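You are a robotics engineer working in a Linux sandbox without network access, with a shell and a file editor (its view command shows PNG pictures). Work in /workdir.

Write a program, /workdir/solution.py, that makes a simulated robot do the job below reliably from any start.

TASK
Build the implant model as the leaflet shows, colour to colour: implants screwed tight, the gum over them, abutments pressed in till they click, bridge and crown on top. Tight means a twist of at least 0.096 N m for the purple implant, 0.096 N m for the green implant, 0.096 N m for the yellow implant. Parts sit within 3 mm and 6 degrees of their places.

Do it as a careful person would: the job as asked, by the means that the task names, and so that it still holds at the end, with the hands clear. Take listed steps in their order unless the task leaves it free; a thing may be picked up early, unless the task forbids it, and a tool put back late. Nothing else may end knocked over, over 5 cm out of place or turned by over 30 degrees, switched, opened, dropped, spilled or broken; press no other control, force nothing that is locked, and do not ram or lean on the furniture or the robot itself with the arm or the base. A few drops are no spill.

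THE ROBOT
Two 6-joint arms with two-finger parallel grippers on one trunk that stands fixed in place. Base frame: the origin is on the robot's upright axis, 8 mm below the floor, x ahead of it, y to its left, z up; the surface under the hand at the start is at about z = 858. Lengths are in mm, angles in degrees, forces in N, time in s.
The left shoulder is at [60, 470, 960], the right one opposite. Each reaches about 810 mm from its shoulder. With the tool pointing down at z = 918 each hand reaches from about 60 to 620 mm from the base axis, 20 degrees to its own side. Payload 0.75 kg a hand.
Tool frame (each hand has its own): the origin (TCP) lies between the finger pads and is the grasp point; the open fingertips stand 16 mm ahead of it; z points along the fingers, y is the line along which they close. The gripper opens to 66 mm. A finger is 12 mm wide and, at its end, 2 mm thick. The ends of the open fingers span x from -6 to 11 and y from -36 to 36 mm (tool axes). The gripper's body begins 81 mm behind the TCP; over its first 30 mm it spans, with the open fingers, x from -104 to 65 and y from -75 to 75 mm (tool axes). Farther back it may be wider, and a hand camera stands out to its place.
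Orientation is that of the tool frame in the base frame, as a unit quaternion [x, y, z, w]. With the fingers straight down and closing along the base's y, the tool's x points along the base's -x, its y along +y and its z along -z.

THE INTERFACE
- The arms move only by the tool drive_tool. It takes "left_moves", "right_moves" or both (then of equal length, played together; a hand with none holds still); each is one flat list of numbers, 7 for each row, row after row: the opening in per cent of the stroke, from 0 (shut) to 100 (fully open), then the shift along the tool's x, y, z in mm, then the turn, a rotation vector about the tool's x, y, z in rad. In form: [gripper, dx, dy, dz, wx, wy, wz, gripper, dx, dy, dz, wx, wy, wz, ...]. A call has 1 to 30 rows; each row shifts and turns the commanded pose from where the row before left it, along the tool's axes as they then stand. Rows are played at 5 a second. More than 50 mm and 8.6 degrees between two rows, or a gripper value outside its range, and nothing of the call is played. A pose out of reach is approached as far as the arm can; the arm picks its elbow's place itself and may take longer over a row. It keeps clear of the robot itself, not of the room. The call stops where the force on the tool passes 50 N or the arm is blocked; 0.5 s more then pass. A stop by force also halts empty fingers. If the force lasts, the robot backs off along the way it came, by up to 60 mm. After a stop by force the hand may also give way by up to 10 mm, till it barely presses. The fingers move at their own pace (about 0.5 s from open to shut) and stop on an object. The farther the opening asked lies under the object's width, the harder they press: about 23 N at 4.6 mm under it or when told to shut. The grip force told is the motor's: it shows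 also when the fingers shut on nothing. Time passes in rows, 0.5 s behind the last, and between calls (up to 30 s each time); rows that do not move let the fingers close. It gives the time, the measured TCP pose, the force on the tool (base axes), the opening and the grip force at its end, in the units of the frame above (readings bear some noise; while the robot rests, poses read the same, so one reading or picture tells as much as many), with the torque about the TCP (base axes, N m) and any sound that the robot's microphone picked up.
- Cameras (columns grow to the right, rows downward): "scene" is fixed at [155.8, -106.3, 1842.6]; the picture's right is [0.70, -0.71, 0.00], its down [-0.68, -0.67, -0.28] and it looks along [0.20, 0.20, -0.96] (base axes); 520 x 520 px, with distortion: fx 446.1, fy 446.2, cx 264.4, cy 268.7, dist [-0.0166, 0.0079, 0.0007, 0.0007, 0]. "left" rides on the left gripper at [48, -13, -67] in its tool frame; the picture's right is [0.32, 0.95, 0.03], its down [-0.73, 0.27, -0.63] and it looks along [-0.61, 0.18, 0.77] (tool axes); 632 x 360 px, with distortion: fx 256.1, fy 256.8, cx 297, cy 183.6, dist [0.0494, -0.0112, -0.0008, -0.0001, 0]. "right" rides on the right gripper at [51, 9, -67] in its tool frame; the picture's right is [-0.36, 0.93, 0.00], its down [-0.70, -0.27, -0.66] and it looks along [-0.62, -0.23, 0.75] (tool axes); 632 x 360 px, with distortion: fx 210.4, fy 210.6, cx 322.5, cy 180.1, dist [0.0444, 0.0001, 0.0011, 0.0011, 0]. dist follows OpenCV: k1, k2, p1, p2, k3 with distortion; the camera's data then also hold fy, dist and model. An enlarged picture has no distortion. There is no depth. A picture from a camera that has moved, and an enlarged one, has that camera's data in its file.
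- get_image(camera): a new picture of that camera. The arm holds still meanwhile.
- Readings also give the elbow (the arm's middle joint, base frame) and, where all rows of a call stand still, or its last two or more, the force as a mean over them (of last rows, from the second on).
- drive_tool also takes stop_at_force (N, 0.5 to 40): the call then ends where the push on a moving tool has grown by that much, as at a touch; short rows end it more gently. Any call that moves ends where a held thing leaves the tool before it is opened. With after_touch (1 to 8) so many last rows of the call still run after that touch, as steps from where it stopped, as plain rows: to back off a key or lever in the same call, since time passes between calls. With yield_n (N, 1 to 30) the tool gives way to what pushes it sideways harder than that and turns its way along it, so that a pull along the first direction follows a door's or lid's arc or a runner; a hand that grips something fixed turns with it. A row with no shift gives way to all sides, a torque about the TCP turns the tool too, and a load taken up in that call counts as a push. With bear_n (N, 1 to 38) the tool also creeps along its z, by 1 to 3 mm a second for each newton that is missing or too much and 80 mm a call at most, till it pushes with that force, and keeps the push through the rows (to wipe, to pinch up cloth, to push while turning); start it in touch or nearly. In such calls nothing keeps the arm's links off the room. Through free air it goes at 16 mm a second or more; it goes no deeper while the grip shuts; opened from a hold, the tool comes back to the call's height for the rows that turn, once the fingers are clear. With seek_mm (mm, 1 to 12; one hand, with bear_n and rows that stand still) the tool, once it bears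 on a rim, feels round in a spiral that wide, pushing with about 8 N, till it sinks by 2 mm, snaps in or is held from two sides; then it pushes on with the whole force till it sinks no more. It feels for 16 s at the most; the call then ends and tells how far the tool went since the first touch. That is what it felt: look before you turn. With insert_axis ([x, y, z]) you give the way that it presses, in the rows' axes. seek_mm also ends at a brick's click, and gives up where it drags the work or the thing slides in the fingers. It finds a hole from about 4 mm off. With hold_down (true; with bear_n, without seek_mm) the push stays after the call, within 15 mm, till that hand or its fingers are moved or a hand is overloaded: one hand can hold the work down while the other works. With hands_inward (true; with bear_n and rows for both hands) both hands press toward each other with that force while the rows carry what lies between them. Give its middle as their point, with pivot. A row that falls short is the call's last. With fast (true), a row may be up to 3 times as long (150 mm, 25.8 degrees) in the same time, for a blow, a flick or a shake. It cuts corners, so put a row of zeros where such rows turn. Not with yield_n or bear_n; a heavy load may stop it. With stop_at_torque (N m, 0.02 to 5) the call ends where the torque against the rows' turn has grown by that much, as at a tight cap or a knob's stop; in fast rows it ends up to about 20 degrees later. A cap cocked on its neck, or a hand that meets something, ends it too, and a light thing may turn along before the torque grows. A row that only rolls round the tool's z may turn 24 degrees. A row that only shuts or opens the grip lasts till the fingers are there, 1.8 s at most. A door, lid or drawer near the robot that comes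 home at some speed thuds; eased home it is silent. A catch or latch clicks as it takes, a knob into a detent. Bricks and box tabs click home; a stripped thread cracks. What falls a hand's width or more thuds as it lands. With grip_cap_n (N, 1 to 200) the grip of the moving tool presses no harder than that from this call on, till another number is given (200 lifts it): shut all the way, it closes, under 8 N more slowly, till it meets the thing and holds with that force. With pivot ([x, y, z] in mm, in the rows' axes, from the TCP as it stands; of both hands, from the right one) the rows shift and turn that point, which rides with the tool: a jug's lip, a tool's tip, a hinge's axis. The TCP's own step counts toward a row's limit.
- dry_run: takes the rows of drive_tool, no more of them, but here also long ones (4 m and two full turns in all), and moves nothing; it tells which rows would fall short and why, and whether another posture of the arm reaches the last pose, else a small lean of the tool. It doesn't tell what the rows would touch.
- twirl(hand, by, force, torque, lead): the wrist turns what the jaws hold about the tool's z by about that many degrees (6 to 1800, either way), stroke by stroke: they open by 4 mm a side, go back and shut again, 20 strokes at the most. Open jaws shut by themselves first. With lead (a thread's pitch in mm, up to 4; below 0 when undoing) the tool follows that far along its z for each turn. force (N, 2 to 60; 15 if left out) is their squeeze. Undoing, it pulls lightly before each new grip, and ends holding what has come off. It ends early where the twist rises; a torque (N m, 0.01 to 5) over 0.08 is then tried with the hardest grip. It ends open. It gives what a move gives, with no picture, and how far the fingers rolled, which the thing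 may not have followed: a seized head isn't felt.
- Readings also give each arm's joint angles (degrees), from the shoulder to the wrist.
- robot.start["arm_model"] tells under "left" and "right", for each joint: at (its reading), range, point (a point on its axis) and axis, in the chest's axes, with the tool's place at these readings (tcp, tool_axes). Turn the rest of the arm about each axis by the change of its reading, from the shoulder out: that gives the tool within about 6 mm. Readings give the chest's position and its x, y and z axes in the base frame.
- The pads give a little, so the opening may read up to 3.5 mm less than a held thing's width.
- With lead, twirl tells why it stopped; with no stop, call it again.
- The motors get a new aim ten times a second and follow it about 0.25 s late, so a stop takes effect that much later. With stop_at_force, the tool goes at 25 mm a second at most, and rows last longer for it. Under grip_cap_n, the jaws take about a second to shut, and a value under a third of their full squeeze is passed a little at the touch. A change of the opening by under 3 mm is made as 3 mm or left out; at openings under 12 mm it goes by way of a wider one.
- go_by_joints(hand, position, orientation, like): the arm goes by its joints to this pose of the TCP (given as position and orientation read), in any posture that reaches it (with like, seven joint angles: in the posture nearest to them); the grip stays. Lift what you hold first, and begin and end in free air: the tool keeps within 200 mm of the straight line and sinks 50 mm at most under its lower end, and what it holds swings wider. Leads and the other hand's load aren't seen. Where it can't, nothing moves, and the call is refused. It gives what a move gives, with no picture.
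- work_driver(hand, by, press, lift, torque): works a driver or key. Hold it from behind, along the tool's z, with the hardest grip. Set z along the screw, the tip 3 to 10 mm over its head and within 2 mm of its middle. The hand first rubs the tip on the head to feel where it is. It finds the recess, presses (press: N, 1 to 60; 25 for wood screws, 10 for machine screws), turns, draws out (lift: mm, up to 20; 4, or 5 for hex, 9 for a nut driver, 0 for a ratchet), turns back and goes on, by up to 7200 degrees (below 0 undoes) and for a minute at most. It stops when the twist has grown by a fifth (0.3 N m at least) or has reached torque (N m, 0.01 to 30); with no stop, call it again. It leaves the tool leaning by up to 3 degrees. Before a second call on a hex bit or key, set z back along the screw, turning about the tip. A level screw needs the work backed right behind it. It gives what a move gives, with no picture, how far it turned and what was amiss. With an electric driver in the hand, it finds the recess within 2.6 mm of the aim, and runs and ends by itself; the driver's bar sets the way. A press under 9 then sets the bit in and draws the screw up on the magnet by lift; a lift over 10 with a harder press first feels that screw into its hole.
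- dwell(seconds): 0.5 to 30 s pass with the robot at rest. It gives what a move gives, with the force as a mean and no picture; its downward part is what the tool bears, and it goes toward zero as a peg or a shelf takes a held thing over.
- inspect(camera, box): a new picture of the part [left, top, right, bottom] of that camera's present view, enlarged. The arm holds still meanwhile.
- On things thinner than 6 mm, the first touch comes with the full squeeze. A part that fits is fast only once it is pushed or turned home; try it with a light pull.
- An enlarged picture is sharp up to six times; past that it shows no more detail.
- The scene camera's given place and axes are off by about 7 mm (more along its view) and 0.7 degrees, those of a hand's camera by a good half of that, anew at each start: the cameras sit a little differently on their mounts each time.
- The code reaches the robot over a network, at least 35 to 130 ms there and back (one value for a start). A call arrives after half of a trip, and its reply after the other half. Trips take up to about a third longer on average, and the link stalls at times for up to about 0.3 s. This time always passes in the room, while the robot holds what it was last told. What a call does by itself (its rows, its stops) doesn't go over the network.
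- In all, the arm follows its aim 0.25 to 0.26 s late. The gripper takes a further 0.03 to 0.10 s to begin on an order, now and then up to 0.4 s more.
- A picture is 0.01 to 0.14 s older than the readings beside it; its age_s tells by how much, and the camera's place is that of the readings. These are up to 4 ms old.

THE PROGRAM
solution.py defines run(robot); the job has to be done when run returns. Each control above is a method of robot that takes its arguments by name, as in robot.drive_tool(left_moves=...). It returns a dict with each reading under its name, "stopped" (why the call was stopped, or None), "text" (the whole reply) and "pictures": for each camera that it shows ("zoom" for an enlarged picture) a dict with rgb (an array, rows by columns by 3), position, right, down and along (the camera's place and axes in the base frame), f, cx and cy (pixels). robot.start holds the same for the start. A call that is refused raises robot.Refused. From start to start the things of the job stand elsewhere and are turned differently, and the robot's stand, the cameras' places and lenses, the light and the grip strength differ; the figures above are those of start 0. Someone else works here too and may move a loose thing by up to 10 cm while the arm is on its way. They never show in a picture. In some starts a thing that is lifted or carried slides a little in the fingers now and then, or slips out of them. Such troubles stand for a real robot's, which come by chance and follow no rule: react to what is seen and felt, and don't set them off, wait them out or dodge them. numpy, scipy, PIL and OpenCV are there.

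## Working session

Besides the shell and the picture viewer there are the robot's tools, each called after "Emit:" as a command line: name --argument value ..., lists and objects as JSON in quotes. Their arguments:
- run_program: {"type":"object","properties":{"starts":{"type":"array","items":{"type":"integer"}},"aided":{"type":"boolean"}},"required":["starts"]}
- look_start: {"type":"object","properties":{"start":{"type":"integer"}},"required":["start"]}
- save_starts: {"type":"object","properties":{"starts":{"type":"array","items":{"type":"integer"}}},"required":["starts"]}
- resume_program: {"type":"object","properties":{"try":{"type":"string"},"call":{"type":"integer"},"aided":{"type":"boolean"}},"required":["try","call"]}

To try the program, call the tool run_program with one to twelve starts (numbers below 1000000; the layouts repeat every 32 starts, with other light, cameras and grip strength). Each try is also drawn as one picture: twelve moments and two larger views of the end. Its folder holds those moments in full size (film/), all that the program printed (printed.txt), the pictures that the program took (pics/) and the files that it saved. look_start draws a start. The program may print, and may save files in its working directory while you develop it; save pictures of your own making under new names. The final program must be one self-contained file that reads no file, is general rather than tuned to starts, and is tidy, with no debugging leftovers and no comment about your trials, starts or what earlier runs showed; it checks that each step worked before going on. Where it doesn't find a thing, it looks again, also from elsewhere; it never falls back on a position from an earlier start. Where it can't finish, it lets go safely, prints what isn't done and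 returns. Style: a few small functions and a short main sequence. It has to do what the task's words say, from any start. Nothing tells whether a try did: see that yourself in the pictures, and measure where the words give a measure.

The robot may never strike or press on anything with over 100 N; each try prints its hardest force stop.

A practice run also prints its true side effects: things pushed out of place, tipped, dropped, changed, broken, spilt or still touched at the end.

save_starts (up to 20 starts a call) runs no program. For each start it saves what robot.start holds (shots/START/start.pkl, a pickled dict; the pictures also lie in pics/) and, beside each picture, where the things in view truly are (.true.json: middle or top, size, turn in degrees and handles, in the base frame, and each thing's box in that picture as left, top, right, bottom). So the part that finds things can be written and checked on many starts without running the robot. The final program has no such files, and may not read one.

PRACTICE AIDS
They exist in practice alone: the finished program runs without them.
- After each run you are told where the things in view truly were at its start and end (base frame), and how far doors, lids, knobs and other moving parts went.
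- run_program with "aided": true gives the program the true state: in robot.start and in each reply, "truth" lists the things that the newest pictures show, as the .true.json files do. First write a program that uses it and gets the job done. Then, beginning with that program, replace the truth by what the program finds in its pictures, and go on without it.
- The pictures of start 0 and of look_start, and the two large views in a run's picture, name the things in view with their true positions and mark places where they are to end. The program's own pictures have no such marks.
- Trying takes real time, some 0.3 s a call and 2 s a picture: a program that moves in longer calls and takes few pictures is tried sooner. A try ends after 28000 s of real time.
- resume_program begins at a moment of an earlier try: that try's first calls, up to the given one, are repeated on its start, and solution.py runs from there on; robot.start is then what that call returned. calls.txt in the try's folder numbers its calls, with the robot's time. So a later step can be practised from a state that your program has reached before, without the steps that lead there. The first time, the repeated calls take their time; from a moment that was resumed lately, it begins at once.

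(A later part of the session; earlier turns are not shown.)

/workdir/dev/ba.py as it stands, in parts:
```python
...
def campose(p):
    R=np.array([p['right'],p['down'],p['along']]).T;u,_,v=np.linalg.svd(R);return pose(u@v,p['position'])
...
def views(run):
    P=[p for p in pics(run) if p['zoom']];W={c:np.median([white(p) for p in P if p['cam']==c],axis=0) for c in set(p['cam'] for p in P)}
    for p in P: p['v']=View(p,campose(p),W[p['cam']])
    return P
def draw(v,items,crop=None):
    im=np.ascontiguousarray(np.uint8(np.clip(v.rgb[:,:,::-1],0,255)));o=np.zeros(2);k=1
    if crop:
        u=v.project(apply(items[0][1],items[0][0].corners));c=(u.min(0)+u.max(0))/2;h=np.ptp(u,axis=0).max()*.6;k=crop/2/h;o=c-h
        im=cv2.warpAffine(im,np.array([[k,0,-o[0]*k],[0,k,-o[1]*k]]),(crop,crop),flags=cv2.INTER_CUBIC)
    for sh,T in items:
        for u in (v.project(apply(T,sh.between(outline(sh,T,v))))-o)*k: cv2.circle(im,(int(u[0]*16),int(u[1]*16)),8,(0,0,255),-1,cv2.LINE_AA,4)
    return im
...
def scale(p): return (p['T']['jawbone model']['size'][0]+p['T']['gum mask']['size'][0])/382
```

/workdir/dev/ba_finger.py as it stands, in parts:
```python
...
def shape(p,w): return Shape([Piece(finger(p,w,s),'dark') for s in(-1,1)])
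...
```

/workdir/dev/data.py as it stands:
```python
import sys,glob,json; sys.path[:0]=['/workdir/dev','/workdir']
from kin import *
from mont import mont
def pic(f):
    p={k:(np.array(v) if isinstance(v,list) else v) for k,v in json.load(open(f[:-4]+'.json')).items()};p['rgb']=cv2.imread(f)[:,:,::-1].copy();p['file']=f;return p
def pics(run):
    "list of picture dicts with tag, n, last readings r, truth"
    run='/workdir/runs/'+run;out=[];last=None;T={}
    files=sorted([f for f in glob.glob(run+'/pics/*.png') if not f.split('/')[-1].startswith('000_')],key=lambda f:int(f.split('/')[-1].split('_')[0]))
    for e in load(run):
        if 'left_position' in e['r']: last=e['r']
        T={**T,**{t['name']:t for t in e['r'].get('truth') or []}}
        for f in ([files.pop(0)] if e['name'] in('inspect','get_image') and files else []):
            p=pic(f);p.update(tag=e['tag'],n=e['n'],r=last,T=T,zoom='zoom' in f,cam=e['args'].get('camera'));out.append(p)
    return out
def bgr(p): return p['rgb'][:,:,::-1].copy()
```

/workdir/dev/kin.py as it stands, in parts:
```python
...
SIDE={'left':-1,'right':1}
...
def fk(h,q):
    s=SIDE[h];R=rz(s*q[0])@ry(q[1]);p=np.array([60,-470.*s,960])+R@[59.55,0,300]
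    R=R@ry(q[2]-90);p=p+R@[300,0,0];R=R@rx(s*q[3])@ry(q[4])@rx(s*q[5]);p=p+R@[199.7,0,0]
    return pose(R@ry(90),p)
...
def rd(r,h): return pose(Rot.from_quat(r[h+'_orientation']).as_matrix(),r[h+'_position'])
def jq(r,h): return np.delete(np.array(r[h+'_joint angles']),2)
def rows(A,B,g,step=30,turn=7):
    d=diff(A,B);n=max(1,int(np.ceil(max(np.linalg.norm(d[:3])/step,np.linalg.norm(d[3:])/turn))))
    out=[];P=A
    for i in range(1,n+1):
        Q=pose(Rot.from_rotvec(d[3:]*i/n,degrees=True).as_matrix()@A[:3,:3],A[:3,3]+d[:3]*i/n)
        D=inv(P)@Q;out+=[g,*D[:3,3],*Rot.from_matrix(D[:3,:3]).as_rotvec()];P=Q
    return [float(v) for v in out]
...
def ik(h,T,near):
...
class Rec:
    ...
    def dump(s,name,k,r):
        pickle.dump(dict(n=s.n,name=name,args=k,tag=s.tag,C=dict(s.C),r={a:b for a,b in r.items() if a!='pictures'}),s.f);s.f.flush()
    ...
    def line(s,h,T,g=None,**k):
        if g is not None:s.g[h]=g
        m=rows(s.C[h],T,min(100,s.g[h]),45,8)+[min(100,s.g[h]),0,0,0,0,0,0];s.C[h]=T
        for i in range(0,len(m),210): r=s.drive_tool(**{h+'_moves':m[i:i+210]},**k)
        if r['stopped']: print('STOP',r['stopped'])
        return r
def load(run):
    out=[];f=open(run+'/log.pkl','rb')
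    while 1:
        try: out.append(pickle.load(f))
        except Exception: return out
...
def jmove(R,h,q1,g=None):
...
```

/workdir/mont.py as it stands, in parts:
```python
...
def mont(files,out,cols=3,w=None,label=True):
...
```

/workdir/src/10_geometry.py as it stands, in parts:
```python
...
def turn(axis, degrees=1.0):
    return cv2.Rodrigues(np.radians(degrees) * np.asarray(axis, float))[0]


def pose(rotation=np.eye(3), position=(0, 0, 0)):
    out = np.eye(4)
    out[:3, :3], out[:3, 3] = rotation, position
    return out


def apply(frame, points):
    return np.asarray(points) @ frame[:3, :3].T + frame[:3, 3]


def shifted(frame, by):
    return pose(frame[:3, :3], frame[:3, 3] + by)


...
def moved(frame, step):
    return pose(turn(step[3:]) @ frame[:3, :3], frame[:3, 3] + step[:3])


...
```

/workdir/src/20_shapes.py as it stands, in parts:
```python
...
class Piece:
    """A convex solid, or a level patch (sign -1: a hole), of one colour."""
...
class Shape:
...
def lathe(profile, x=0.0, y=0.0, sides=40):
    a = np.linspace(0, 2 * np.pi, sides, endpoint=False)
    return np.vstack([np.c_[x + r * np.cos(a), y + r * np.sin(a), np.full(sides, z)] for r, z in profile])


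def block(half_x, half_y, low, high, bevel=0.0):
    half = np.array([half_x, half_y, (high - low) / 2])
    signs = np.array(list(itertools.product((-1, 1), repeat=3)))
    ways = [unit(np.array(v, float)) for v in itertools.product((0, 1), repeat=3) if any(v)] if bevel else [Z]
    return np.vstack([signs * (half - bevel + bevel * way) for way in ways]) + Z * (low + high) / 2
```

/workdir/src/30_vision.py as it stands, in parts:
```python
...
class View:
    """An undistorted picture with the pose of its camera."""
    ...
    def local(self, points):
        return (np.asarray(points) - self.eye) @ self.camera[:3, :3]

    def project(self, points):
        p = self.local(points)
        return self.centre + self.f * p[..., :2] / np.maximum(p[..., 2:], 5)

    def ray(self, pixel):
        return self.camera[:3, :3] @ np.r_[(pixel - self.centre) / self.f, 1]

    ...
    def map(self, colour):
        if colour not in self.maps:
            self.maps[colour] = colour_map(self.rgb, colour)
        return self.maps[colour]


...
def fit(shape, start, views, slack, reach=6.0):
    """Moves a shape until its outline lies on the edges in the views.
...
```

View /workdir/tmp/a.png

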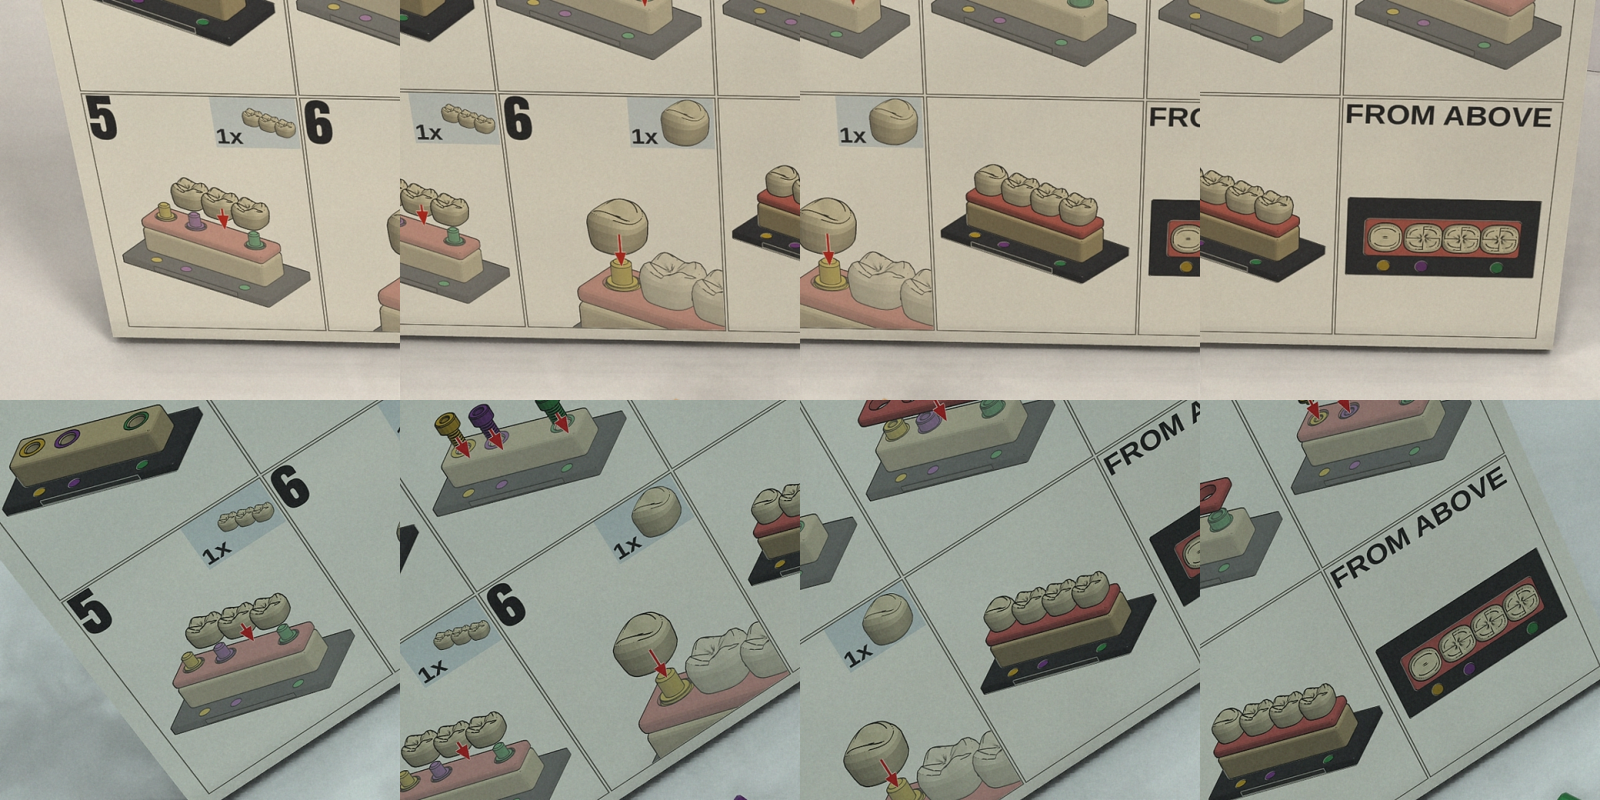

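View /workdir/tmp/b.png

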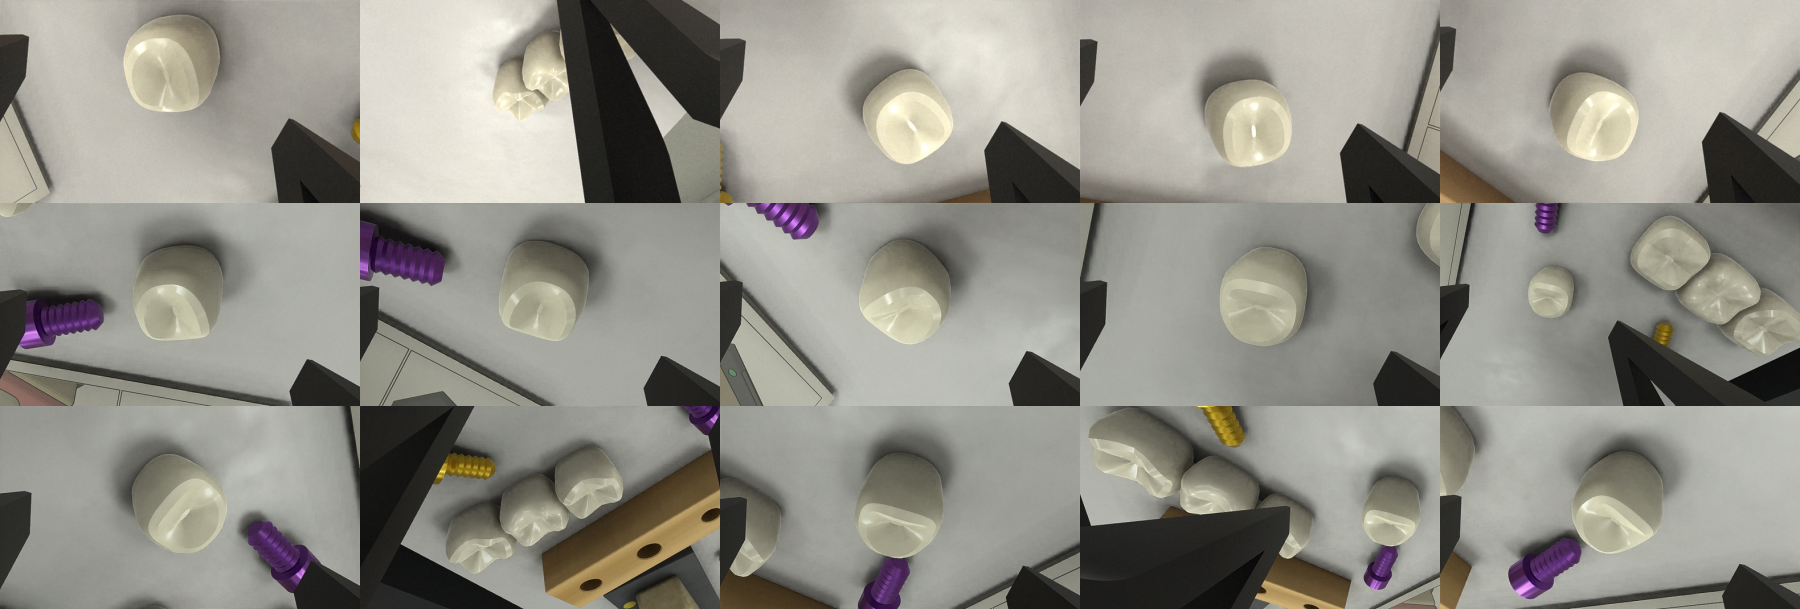

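```bash
cd /workdir/dev && cat > /tmp/v.py <<'E'
from ba import *
ims=[]
for s in (6,10):
    for p in pics('009_start%d'%s):
        if p['zoom'] and p['tag'].startswith('gripper'):
            _,h,ax=p['tag'].split();v=View(p,campose(p),[1,1,1]);M=rd(p['r'],h);k=1.6
            a,z=np.meshgrid(np.arange(-130*k,110*k)/k,np.arange(-250*k,40*k)/k)
            P=np.stack([a*0,a,z],-1) if ax=='0' else np.stack([a,a*0,z],-1)
            u=v.project(apply(M,P));im=cv2.remap(bgr(p),u[...,0].astype('f'),u[...,1].astype('f'),cv2.INTER_CUBIC);im=np.uint8(255*(im/255)**.6)
            for t in range(-120,110,20): cv2.line(im,(int((t+130)*k),0),(int((t+130)*k),999),(0,0,255) if t==0 else (255,200,0),1);cv2.putText(im,str(t),(int((t+130)*k)-10,10),0,.3,(0,0,255))
            for t in range(-240,40,20): cv2.line(im,(0,int((t+250)*k)),(999,int((t+250)*k)),(0,0,255) if t==0 else (255,200,0),1);cv2.putText(im,str(t),(0,int((t+250)*k)),0,.3,(0,0,255))
            ims.append(im)
mont(ims[:3]+ims[9:],'/workdir/tmp/c.png',3)
E
python - < /tmp/v.py
```

```text
(no output)
```

View /workdir/tmp/c.png

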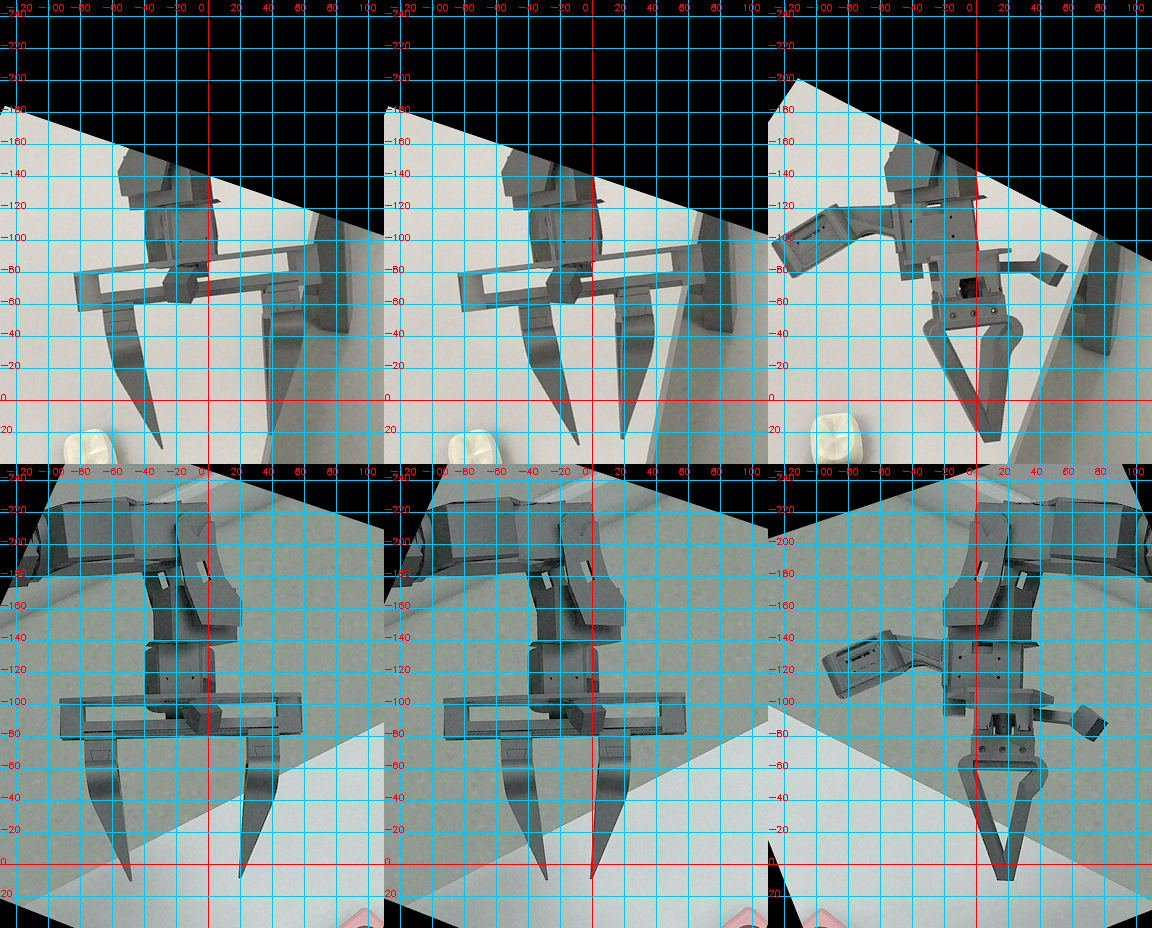

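```bash
cd /workdir
cat >> src/30_vision.py <<'E'
def overlay(shape, place, view, reach):
    """Slides a shape across the view, by up to `reach` mm, to where its colours match best."""
    middle = apply(place, shape.middle)
    depth = view.local(middle)[2]
    step = max(view.f / depth * shape.radius / 40, 1)
    margin = int(reach * view.f / depth / step) + 1
    size = np.maximum(view.size / step, 2).astype(int)
    pieces = [p for p in shape.pieces if p.colour and p.sign > 0 and p.colour != "dark"]
    match = 0
    for colour in {p.colour for p in pieces}:
        mask = np.zeros(size[::-1] + 2 * margin, np.float32)
        for piece in pieces:
            if piece.colour == colour:
                pixels = np.clip(view.project(apply(place, piece.corners)) * size / view.size, -4e3, 4e3)
                cv2.fillConvexPoly(mask, cv2.convexHull(np.int32(pixels.round() + margin)), 1)
        mask = (mask - cv2.GaussianBlur(mask, (0, 0), 6)) / (mask.sum() + 1)
        seen = cv2.resize(view.map(colour), size, interpolation=cv2.INTER_AREA)
        match = match + cv2.matchTemplate(mask, seen, cv2.TM_CCORR)
    slide = (margin - np.array(cv2.minMaxLoc(match)[3])) * view.size / size
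    return shifted(place, view.eye + view.ray(view.project(middle) + slide) * depth - middle)


E
cd dev && cat > jawfit.py <<'E'
from ba import *
C=['yellow','purple','green']
def jaw(s):
    o=[]
    for c,x,r in zip(C,(-63,-21,63),(8.8,9.95,10.95)): o+=[(lathe([(14.4,57)],x),c,1),(lathe([(r,57)],x),c,-1),(lathe([(7.07,17.1)],x,-37),c,1)]
    o+=[(block(86,23.8,12,57,5),'bone',1),(block(105,50,0,17,2.1),'dark',1)]
    return Shape([Piece(c*s,*r) for c,*r in o])
def fingers(w):
    o=[]
    for s in(-1,1):
        c=[[x,y,16] for x in(-2,10) for y in(-1,2.5)]+[[x,y,-54] for x in(-27,25) for y in(2,24)]
        o.append(Piece((np.array(c)+[0,w/2,0])*[1,s,1],None))
    return Shape(o)
if __name__=='__main__':
  out={}
  for run in sys.argv[1:]:
    P=views(run);ims=[]
    for p in P:
        if p['cam']=='scene' or ('009' in run and not p['tag'].endswith(' jaw')): continue
        h=p['cam'];t=p['T']['jawbone model'];s=scale(p);T0=pose(rz(t['yaw']),[*t['centre'][:2],t['foot_top_z'][0]]);sh=jaw(s);v=p['v']
        v.blockers=[(fingers(p['r'][h+'_gripper_width']),rd(p['r'],h))];t0=time.time()
        T=overlay(sh,T0,v,45);t1=time.time();T,q=fit(sh,T,[v],[20,20,20,5,5,5],10);T,q=fit(sh,T,[v],[20,20,20,5,5,5],3)
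        out.setdefault((run,h),[]).append(dict(q=jq(p['r'],h),M=rd(p['r'],h),cam=v.camera,T=T,T0=T0,score=q,n=p['n']))
        print(h,p['n'],'%.2f'%q,gap(T0,T).round(1),jq(p['r'],h).round(),'%.2f %.2f'%(t1-t0,time.time()-t1)) if len(out[run,h])%4==0 else 0
        if q<.6: ims.append(draw(v,[(sh,T)]))
        v.maps={}
    print(len(ims),'bad')
    if ims: mont(ims[:12],'/workdir/tmp/a.png',4,400)
  pickle.dump(out,open('/workdir/tmp/jawfit%s.pkl'%run[:3],'wb'))
E
python jawfit.py 009_start6 009_start10
```

```text
left 21 0.80 [11.3 -7.7 13.4 -5.2  2.9  6.3] [55. 28. 79. 34. 26. 77.] 0.02 0.05
left 33 0.78 [  9.2 -15.4  15.3  -4.2   2.8   6.3] [45. 41. 55. 43. 63. 29.] 0.02 0.04
left 45 0.70 [ -5.7 -19.6   6.8  -6.1   3.4   3.8] [66. 28. 71. -4. 47. 68.] 0.02 0.04
left 57 0.84 [  6.5 -17.3  13.3  -5.5   1.8   4.9] [ 49.  42.  46.  20.  54. 162.] 0.02 0.05
left 70 0.75 [-10.5 -22.5   0.4  -5.8   2.4   2.2] [ 66.  43.  42. -18.  78. -20.] 0.02 0.04
left 82 0.73 [ -5.  -18.2  12.4  -5.7   2.    3.7] [ 58.  23.  75. -14.  53. -69.] 0.02 0.04
left 94 0.80 [-11.6 -24.4  -3.4  -5.2   2.3   0.9] [ 72.  43.  36. -34.  88. -56.] 0.02 0.05
left 106 0.84 [ -4.5 -15.6   2.8  -6.1   1.9   2.3] [  63.   46.   44.  -23.   57. -141.] 0.02 0.06
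left 118 0.68 [ 10.1 -10.2  16.5  -4.3   1.7   6. ] [ 44.  32.  69.  24.  55. -83.] 0.02 0.04
right 164 0.74 [ 8.   2.   6.  -1.4 -1.5  3.5] [ 61.  27.  62. -17.  96.  86.] 0.02 0.04
right 176 0.84 [ 4.1 -2.6 -4.5 -1.8 -2.9  3.2] [ 39.  27.  63.  12.  85. 130.] 0.05 0.08
right 188 0.89 [ 2.  -0.2 -2.3 -2.  -3.1  4.2] [ 42.  13.  90.   7.  60. 118.] 0.02 0.05
right 200 0.75 [ -5.4  -3.6 -18.   -2.7  -3.5   2.6] [ 10.  23.  82.  54.  79. 132.] 0.02 0.04
right 212 0.78 [-2.2 -2.8 -8.4 -3.  -2.9  4.2] [ 31.  -1. 115.  32.  46.  41.] 0.02 0.05
right 224 0.79 [ 8.5 -9.2 -8.8 -2.7 -1.9  2.7] [ 32.  27.  51.   8. 108. -20.] 0.02 0.04
right 236 0.83 [10.1  1.4  1.3 -2.7 -3.   3.3] [  51.   35.   51.  -20.   93. -108.] 0.03 0.05
right 248 0.78 [ 8.3  5.4  4.1 -3.1 -3.6  3.9] [ 51.  -6. 110. -28.  44. -99.] 0.02 0.05
1 bad
left 21 0.92 [-2.9  3.   3.5  0.1  0.8 -0.7] [ 50.  22.  80.  10.  71. -35.] 0.02 0.05
left 33 0.79 [-2.8  7.  -0.3  1.2  0.2 -0. ] [ 70.   7.  99. -34.  60. -67.] 0.02 0.05
left 45 0.78 [-2.7  4.9  1.2  1.2  0.4 -0.5] [  72.   22.   70.  -32.   85. -100.] 0.02 0.05
left 57 0.92 [-0.4  2.9  2.1  0.7  0.1 -0.5] [  68.   25.   77.  -28.   70. -129.] 0.02 0.05
left 69 0.80 [ 1.7 -0.2  3.  -0.1 -0.3 -1. ] [  56.   27.   49.   -6.   89. -170.] 0.02 0.05
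left 81 0.81 [-3.7  3.2  1.9  0.9  1.  -0.9] [ 64.  40.  36. -19. 110. -70.] 0.02 0.05
left 93 0.84 [ 9.3  0.1  8.8 -1.2 -1.1  0.9] [ 22.  -2. 118.  71.  58.  69.] 0.02 0.04
left 105 0.87 [ 0.9 -1.   4.1 -0.6 -0.3 -0.5] [ 56.  16.  86.  -2.  55. 150.] 0.02 0.05
right 182 0.79 [ 6.   3.6  8.7 -1.  -1.6  1. ] [ 73.  44.  26. -12. 100.  91.] 0.02 0.05
right 194 0.94 [ 3.9 -3.9 -1.  -1.8 -2.5  2.2] [ 48.  23.  84.  35.  48. 116.] 0.01 0.05
right 206 0.73 [ 7.5  3.6 10.9 -1.2 -3.   1.8] [ 74.  34.  55. -27.  75. 162.] 0.02 0.05
right 218 0.79 [-1.1  3.6 10.9 -1.4 -2.4  1.5] [ 85.  40.  55. -50.  96. -41.] 0.02 0.05
right 230 0.81 [ 5.5 -5.7  5.  -1.8 -2.2  0.7] [ 64.  45.  21. -16. 110. -77.] 0.02 0.05
right 242 0.85 [ 8.1 -1.3  9.  -1.5 -2.8  1.5] [  70.   34.   50.  -24.   80. -155.] 0.02 0.07
right 254 0.85 [ 3.8  3.  12.1 -1.5 -2.9  2. ] [  78.   34.   64.  -43.   74. -134.] 0.02 0.06
right 266 0.76 [-0.6  2.4  7.5 -1.3 -3.1  2.3] [ 80.   1. 109. -54.  54. -47.] 0.02 0.04
0 bad
```

```bash
cd /workdir/dev && cat > errfit.py <<'E'
from ba import *
D=pickle.load(open('/workdir/tmp/jawfit009.pkl','rb'))
def frames(h,q):
    s=SIDE[h];F=[];T=pose(rz(s*q[0]),[60,-470.*s,960]);F.append((T,s*Z))
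    for d,ax,a in(([0,0,0],Y,q[1]),([59.55,0,300],Y,q[2]-90),([200,0,0],s*X,q[3]),([100,0,0],Y,q[4]),([69.7,0,0],s*X,q[5])):
        T=T@pose(turn(ax,a),d);F.append((T,ax))
    return F
MASS=[(0,[0,0,0]),(.79,[12,0,206]),(.32,[105,0,0]),(.41,[51,0,0]),(.115,[47,0,11]),(.6,[35,0,22])]
def grav(h,q):
    F=frames(h,q);return np.array([sum(np.cross(apply(F[k][0],MASS[k][1])-F[i][0][:3,3],-9.81e-3*MASS[k][0]*Z) for k in range(i,6))@(F[i][0][:3,:3]@F[i][1]) for i in range(6)])
if __name__=='__main__':
 for (run,h),O in D.items():
    O=[o for o in O if o['score']>.62];print(run,h,len(O))
    for o in O: o['qq']=ik(h,o['M'],o['q']);o['g']=grav(h,o['qq']);o['E']=inv(o['M'])@o['cam'];o['Z']=inv(o['cam'])@o['T']
    for name,use in(('off',[0]),('off+sag',[0,1]),('off+base',[0,2]),('off+sag+base',[0,1,2]),('all+play',[0,1,2,3])):
        def res(x,pr=True):
            x=x.reshape(-1,6);J=moved(O[0]['T0'],x[5]);r=[]
            for o in O:
                M=moved(pose(position=[60,-470*SIDE[h],960]),x[2])@pose(position=[-60,470*SIDE[h],-960])@fk(h,o['qq']+x[0]+x[1]*o['g']+x[3]*np.tanh(o['g']/.03));r.append(gap(J,M@moved(o['E'],x[4])@o['Z']))
            r=np.array(r)
            if not pr: return r
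            sg=np.array([[5]*6,[2]*6,[10,10,10,3,3,3],[1]*6,[5,5,5,.5,.5,.5],[.4,.4,.4,.01,.01,.4]],float)
            for k in range(4):
                if k not in use: sg[k]=1e-4
            return np.r_[(r/[.7,.7,.7,.3,.3,.3]).ravel(),(x/sg).ravel()]
        x=least_squares(res,np.zeros(36),max_nfev=10).x;r=res(x,False);x=x.reshape(-1,6)
        print('  %-13s rms'%name,r.std(0),*[x[k] for k in use],'cam',x[4])
E
python errfit.py
```

```text
009_start6 left 36
  off           rms [0.63 0.8  0.97 0.18 0.29 0.23] [ 0.47  0.83 -1.28 -3.42  3.92 -3.4 ] cam [ 2.    4.28 -1.84 -0.53 -0.24 -0.03]
  off+sag       rms [0.57 0.77 0.52 0.22 0.27 0.23] [ 0.46  2.31 -1.65 -3.41  4.21 -3.39] [ 0.   -0.13 -0.06 -0.12 -0.5   0.27] cam [ 2.45  4.27 -2.78 -0.56 -0.31 -0.03]
  off+base      rms [0.62 0.85 0.64 0.2  0.26 0.22] [ 0.64  0.46 -0.84 -3.46  4.1  -3.46] [ 7.54 -2.49 -3.16 -0.14  0.05 -0.23] cam [ 2.45  4.02 -4.51 -0.56 -0.27 -0.01]
  off+sag+base  rms [0.54 0.77 0.5  0.21 0.26 0.22] [ 0.68  2.38 -1.14 -3.44  4.11 -3.39] [ 0.   -0.09 -0.05  0.44 -0.23 -0.26] [ 6.49  0.3   0.77 -0.66 -0.33 -0.24] cam [ 2.26  4.23 -2.59 -0.54 -0.29 -0.02]
  all+play      rms [0.54 0.76 0.49 0.21 0.26 0.23] [ 0.68  2.34 -0.88 -3.43  4.08 -3.37] [-0.   -0.09 -0.1   0.31 -0.25 -0.12] [ 6.66  0.26  0.69 -0.75 -0.41 -0.25] [-0.    0.09 -0.04  0.07  0.04 -0.01] cam [ 2.23  4.25 -2.43 -0.53 -0.29 -0.02]
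009_start6 right 34
  off           rms [0.39 0.32 0.28 0.17 0.34 0.08] [-1.52 -0.35  0.12  3.29  0.62  2.54] cam [ 1.55  4.05 -0.45 -0.07 -0.48 -0.01]
  off+sag       rms [0.35 0.39 0.24 0.12 0.28 0.1 ] [-1.51  0.02  0.41  3.29  0.64  2.52] [-0.   -0.03 -0.13 -0.52 -0.18 -0.84] cam [ 1.83  3.99 -1.35 -0.09 -0.5  -0.01]
  off+base      rms [0.25 0.3  0.3  0.13 0.23 0.09] [-0.79  0.47  0.14  3.28  0.67  2.49] [ 3.4  -2.35 -3.5   0.67 -0.71 -0.28] cam [ 2.25  3.95 -1.97 -0.07 -0.6  -0.  ]
  off+sag+base  rms [0.25 0.29 0.26 0.13 0.22 0.09] [-0.77  0.23  0.64  3.29  0.72  2.52] [-0.    0.   -0.15 -0.27  0.04 -1.08] [ 3.63 -2.38 -4.39  0.53 -0.56 -0.28] cam [ 2.4   3.96 -2.64 -0.08 -0.6  -0.  ]
  all+play      rms [0.26 0.27 0.26 0.13 0.22 0.09] [-0.77  0.28  0.53  3.29  0.72  2.51] [ 0.    0.   -0.13 -0.11  0.01 -0.68] [ 3.61 -2.37 -4.33  0.57 -0.6  -0.28] [ 0.    0.01  0.02 -0.03  0.01 -0.04] cam [ 2.39  3.95 -2.59 -0.08 -0.6  -0.  ]
009_start10 left 35
  off           rms [0.26 0.33 0.26 0.12 0.22 0.11] [ 0.48 -0.   -0.22 -1.01  0.2   1.77] cam [-0.88  0.62  4.85 -0.36 -0.65 -0.03]
  off+sag       rms [0.28 0.31 0.25 0.12 0.23 0.1 ] [ 0.49  0.06 -0.19 -1.02  0.21  1.77] [-0.   -0.01 -0.02  0.1   0.07 -0.09] cam [-0.92  0.65  5.1  -0.35 -0.65 -0.03]
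  off+base      rms [0.24 0.24 0.24 0.1  0.21 0.07] [ 0.44 -0.01 -0.27 -1.12  0.28  1.43] [ 1.26  0.22 -1.86 -0.24  0.23 -0.16] cam [-0.98  0.52  4.12 -0.42 -0.59 -0.02]
  off+sag+base  rms [0.23 0.25 0.23 0.11 0.21 0.07] [ 0.45 -0.08 -0.05 -1.12  0.28  1.44] [ 0.    0.01 -0.04  0.09 -0.01 -0.14] [ 1.56 -0.16 -2.2  -0.32  0.18 -0.16] cam [-0.94  0.48  3.98 -0.42 -0.6  -0.02]
  all+play      rms [0.22 0.25 0.23 0.1  0.21 0.07] [ 0.45 -0.07 -0.   -1.13  0.28  1.44] [ 0.    0.01 -0.04  0.06 -0.05 -0.25] [ 1.6  -0.2  -2.21 -0.34  0.16 -0.16] [-0.   -0.   -0.    0.02  0.02  0.01] cam [-0.95  0.47  4.01 -0.42 -0.6  -0.02]
009_start10 right 35
  off           rms [0.34 0.45 0.42 0.15 0.23 0.09] [-0.88 -0.33  0.09  2.5   0.13  1.23] cam [-1.21 -2.63  5.92  0.   -0.25  0.04]
  off+sag       rms [0.36 0.43 0.42 0.16 0.22 0.09] [-0.86 -0.7   0.21  2.47  0.1   1.25] [-0.    0.03  0.02  0.21 -0.08  0.15] cam [-1.27 -2.63  6.38 -0.01 -0.25  0.04]
  off+base      rms [0.31 0.39 0.34 0.14 0.22 0.08] [-0.63 -0.12 -0.09  2.41  0.13  0.86] [-0.87 -2.29 -1.17  0.31  0.19 -0.23] cam [-1.02 -2.9   6.17  0.02 -0.26  0.03]
  off+sag+base  rms [0.32 0.37 0.35 0.14 0.22 0.08] [-0.61 -0.27 -0.34  2.4   0.17  0.88] [ 0.    0.    0.08 -0.08 -0.21  0.15] [-0.64 -2.14 -1.64  0.23  0.24 -0.22] cam [-0.97 -2.89  5.8   0.02 -0.26  0.03]
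  all+play      rms [0.31 0.36 0.35 0.14 0.22 0.08] [-0.61 -0.3  -0.39  2.41  0.2   0.88] [-0.    0.    0.09 -0.02 -0.15 -0.37] [-0.57 -2.18 -1.73  0.18  0.26 -0.22] [-0.   -0.01 -0.02 -0.03 -0.03  0.04] cam [-0.97 -2.89  5.68  0.02 -0.27  0.03]
```

```bash
cd /workdir
cat > solution.py <<'E'
import sys; sys.path.insert(0,'/workdir/dev')
from kin import *
PARK=np.array([85,-12,100,0,92,0.])
def run(robot):
    sys.stdout=open('out.txt','w',buffering=1)
    t0=time.time();R=Rec(robot);rng=np.random.default_rng(0)
    def Q(h): return ik(h,rd(R.r,h),jq(R.r,h))
    def gbj(h,q):
        T=fk(h,q);c=R.r['clock'];t=time.time()
        r=R.go_by_joints(hand=h,position=T[:3,3].tolist(),orientation=Rot.from_matrix(T[:3,:3]).as_quat().tolist(),like=np.insert(q,2,0).tolist());R.C[h]=T
        print('gbj',h,q,'lag',q-Q(h),'t %.1f %.1f'%(r['clock']-c,time.time()-t));return r
    def play(h,qs):
        m=[];A=R.C[h]
        for q in qs: B=fk(h,q);m+=rows(A,B,100,45,8);A=B
        R.C[h]=A;return R.drive_tool(**{h+'_moves':m})
    print({k:v for k,v in robot.start.items() if k.startswith('left')})
    print(R.dry_run(right_moves=[100,0,0,0,0,0,0]))
    for h in SIDE: r=gbj(h,PARK)
    print(r['text'])
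    for h in SIDE:
        gbj(h,PARK);play(h,[PARK]);print('zero row',PARK-Q(h));gbj(h,Q(h));gbj(h,PARK)
        for i in range(14):
            while 1:
                q=np.array([rng.uniform(45,80),rng.uniform(-20,55),rng.uniform(15,130),rng.uniform(-110,110),rng.uniform(25,115),rng.uniform(-150,150)]);T=fk(h,q)
                if 1020<T[2,3]<1100 and T[0,3]<440 and T[2,2]<-.5 and T[1,3]*SIDE[h]<20: break
            R.tag='far';jmove(R,h,q)
            for k,d in enumerate((1,-1,1,-1)):
                R.tag='lag %d %d'%(k,d);a=ik(h,R.C[h],q);b=q+d*2.5*np.array([1,1,-1,1,1,1])
                play(h,[a+(b-a)*t for t in ((.35,.65,.85,.96,1) if k<2 else (.5,1))])
        for step in (.1,.3):
            q=ik(h,R.C[h],q)
            for i in range(5): R.tag='step';q=q-step*np.array([1,1,-1,1,1,1]);play(h,[q]);print(step,q-Q(h))
        jmove(R,h,PARK)
    print(time.time()-t0)
E
```

```text
(no output)
```

Emit:
run_program --starts '[6,10]' --aided true

```text
start 6: the program ran to its end; ended at 320 s after 179 calls; force stops 0; side effects: none; picture: runs/010_start6/film.png
truly, at the start (base frame, mm): gum mask middle [401.0, -402.0, 850.0], turned -24.0 degrees; single crown middle [530.0, 107.0, 859.0], turned 94.0 degrees; dental bridge middle [486.0, 244.0, 859.0], turned -126.0 degrees; purple implant middle [400.0, 3.0, 853.0], turned -83.0 degrees; green implant middle [554.0, -245.0, 854.0], turned 162.0 degrees; yellow implant middle [436.0, 135.0, 853.0], turned -22.0 degrees; green abutment middle [328.0, -246.0, 852.0], turned -145.0 degrees; yellow abutment middle [405.0, -325.0, 858.0], turned 159.0 degrees; purple abutment middle [518.0, -145.0, 852.0], turned -180.0 degrees; abutment stand middle [426.0, -292.0, 853.0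], turned -92.0 degrees; implant stand middle [493.0, 29.0, 861.0], turned -112.0 degrees; jawbone model middle [439.0, -130.0, 871.0], turned -100.0 degrees; end lamp lower arm middle [691.0, -288.0, 1120.0], turned to 0.0 degrees (shut -30.0, open 30.0); end lamp swivel middle [657.0, -304.0, 888.0], turned to 0.0 degrees (shut -70.0, open 70.0); implant model leaflet middle [712.0, -13.0, 972.0], turned -94.0 degrees
truly, at the end (base frame, mm): gum mask middle [401.0, -402.0, 850.0], turned -24.0 degrees; single crown middle [530.0, 107.0, 859.0], turned 94.0 degrees; dental bridge middle [486.0, 244.0, 859.0], turned -126.0 degrees; purple implant middle [400.0, 3.0, 853.0], turned -83.0 degrees; green implant middle [554.0, -245.0, 854.0], turned 162.0 degrees; yellow implant middle [436.0, 135.0, 853.0], turned -22.0 degrees; green abutment middle [328.0, -246.0, 852.0], turned -145.0 degrees; yellow abutment middle [405.0, -325.0, 858.0], turned 159.0 degrees; purple abutment middle [518.0, -145.0, 852.0], turned -180.0 degrees; jawbone model middle [439.0, -130.0, 871.0], turned -100.0 degrees; abutment stand middle [426.0, -292.0, 853.0], turned -92.0 degrees
truly, parts that move: end lamp lower arm turns from -30 (shut) to 30 (open) degrees: 0 at the start, 0 to 0 on the way, 0 at the end; end lamp swivel turns from -70 (shut) to 70 (open) degrees: 0 at the start, 0 to 0 on the way, 0 at the end

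start 10: the program ran to its end; ended at 314 s after 179 calls; force stops 0; side effects: none; picture: runs/010_start10/film.png
truly, at the start (base frame, mm): gum mask middle [390.0, -242.0, 864.0], turned -13.0 degrees; single crown middle [433.0, 348.0, 872.0], turned 22.0 degrees; dental bridge middle [341.0, 282.0, 872.0], turned 178.0 degrees; purple implant middle [467.0, 292.0, 867.0], turned 51.0 degrees; green implant middle [451.0, 79.0, 867.0], turned -89.0 degrees; yellow implant middle [329.0, 339.0, 866.0], turned 6.0 degrees; green abutment middle [514.0, -137.0, 865.0], turned 39.0 degrees; yellow abutment middle [474.0, -230.0, 871.0], turned -97.0 degrees; purple abutment middle [397.0, -199.0, 865.0], turned 139.0 degrees; jawbone model middle [360.0, 35.0, 884.0], turned -93.0 degrees; implant stand middle [388.0, 204.0, 874.0], turned -85.0 degrees; abutment stand middle [443.0, -155.0, 866.0], turned -110.0 degrees; end lamp lower arm middle [634.0, -84.0, 1134.0], turned to 0.0 degrees (shut -30.0, open 30.0); implant model leaflet middle [612.0, 223.0, 986.0], turned -90.0 degrees; end lamp swivel middle [603.0, -105.0, 902.0], turned to 0.0 degrees (shut -70.0, open 70.0)
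truly, at the end (base frame, mm): gum mask middle [390.0, -242.0, 864.0], turned -13.0 degrees; single crown middle [433.0, 348.0, 872.0], turned 22.0 degrees; dental bridge middle [341.0, 282.0, 872.0], turned 178.0 degrees; purple implant middle [467.0, 292.0, 867.0], turned 51.0 degrees; green implant middle [451.0, 79.0, 867.0], turned -89.0 degrees; yellow implant middle [329.0, 339.0, 866.0], turned 6.0 degrees; green abutment middle [514.0, -137.0, 865.0], turned 39.0 degrees; yellow abutment middle [474.0, -230.0, 871.0], turned -97.0 degrees; purple abutment middle [397.0, -199.0, 865.0], turned 139.0 degrees; jawbone model middle [360.0, 35.0, 884.0], turned -93.0 degrees; implant stand middle [388.0, 204.0, 874.0], turned -85.0 degrees; abutment stand middle [443.0, -155.0, 866.0], turned -110.0 degrees
truly, parts that move: end lamp lower arm turns from -30 (shut) to 30 (open) degrees: 0 at the start, 0 to 0 on the way, 0 at the end; end lamp swivel turns from -70 (shut) to 70 (open) degrees: 0 at the start, 0 to 0 on the way, 0 at the end; syringe screw plunger turns from 0 (shut) to 360 (open) degrees: -0 at the start, -0 to -0 on the way, -0 at the end
```

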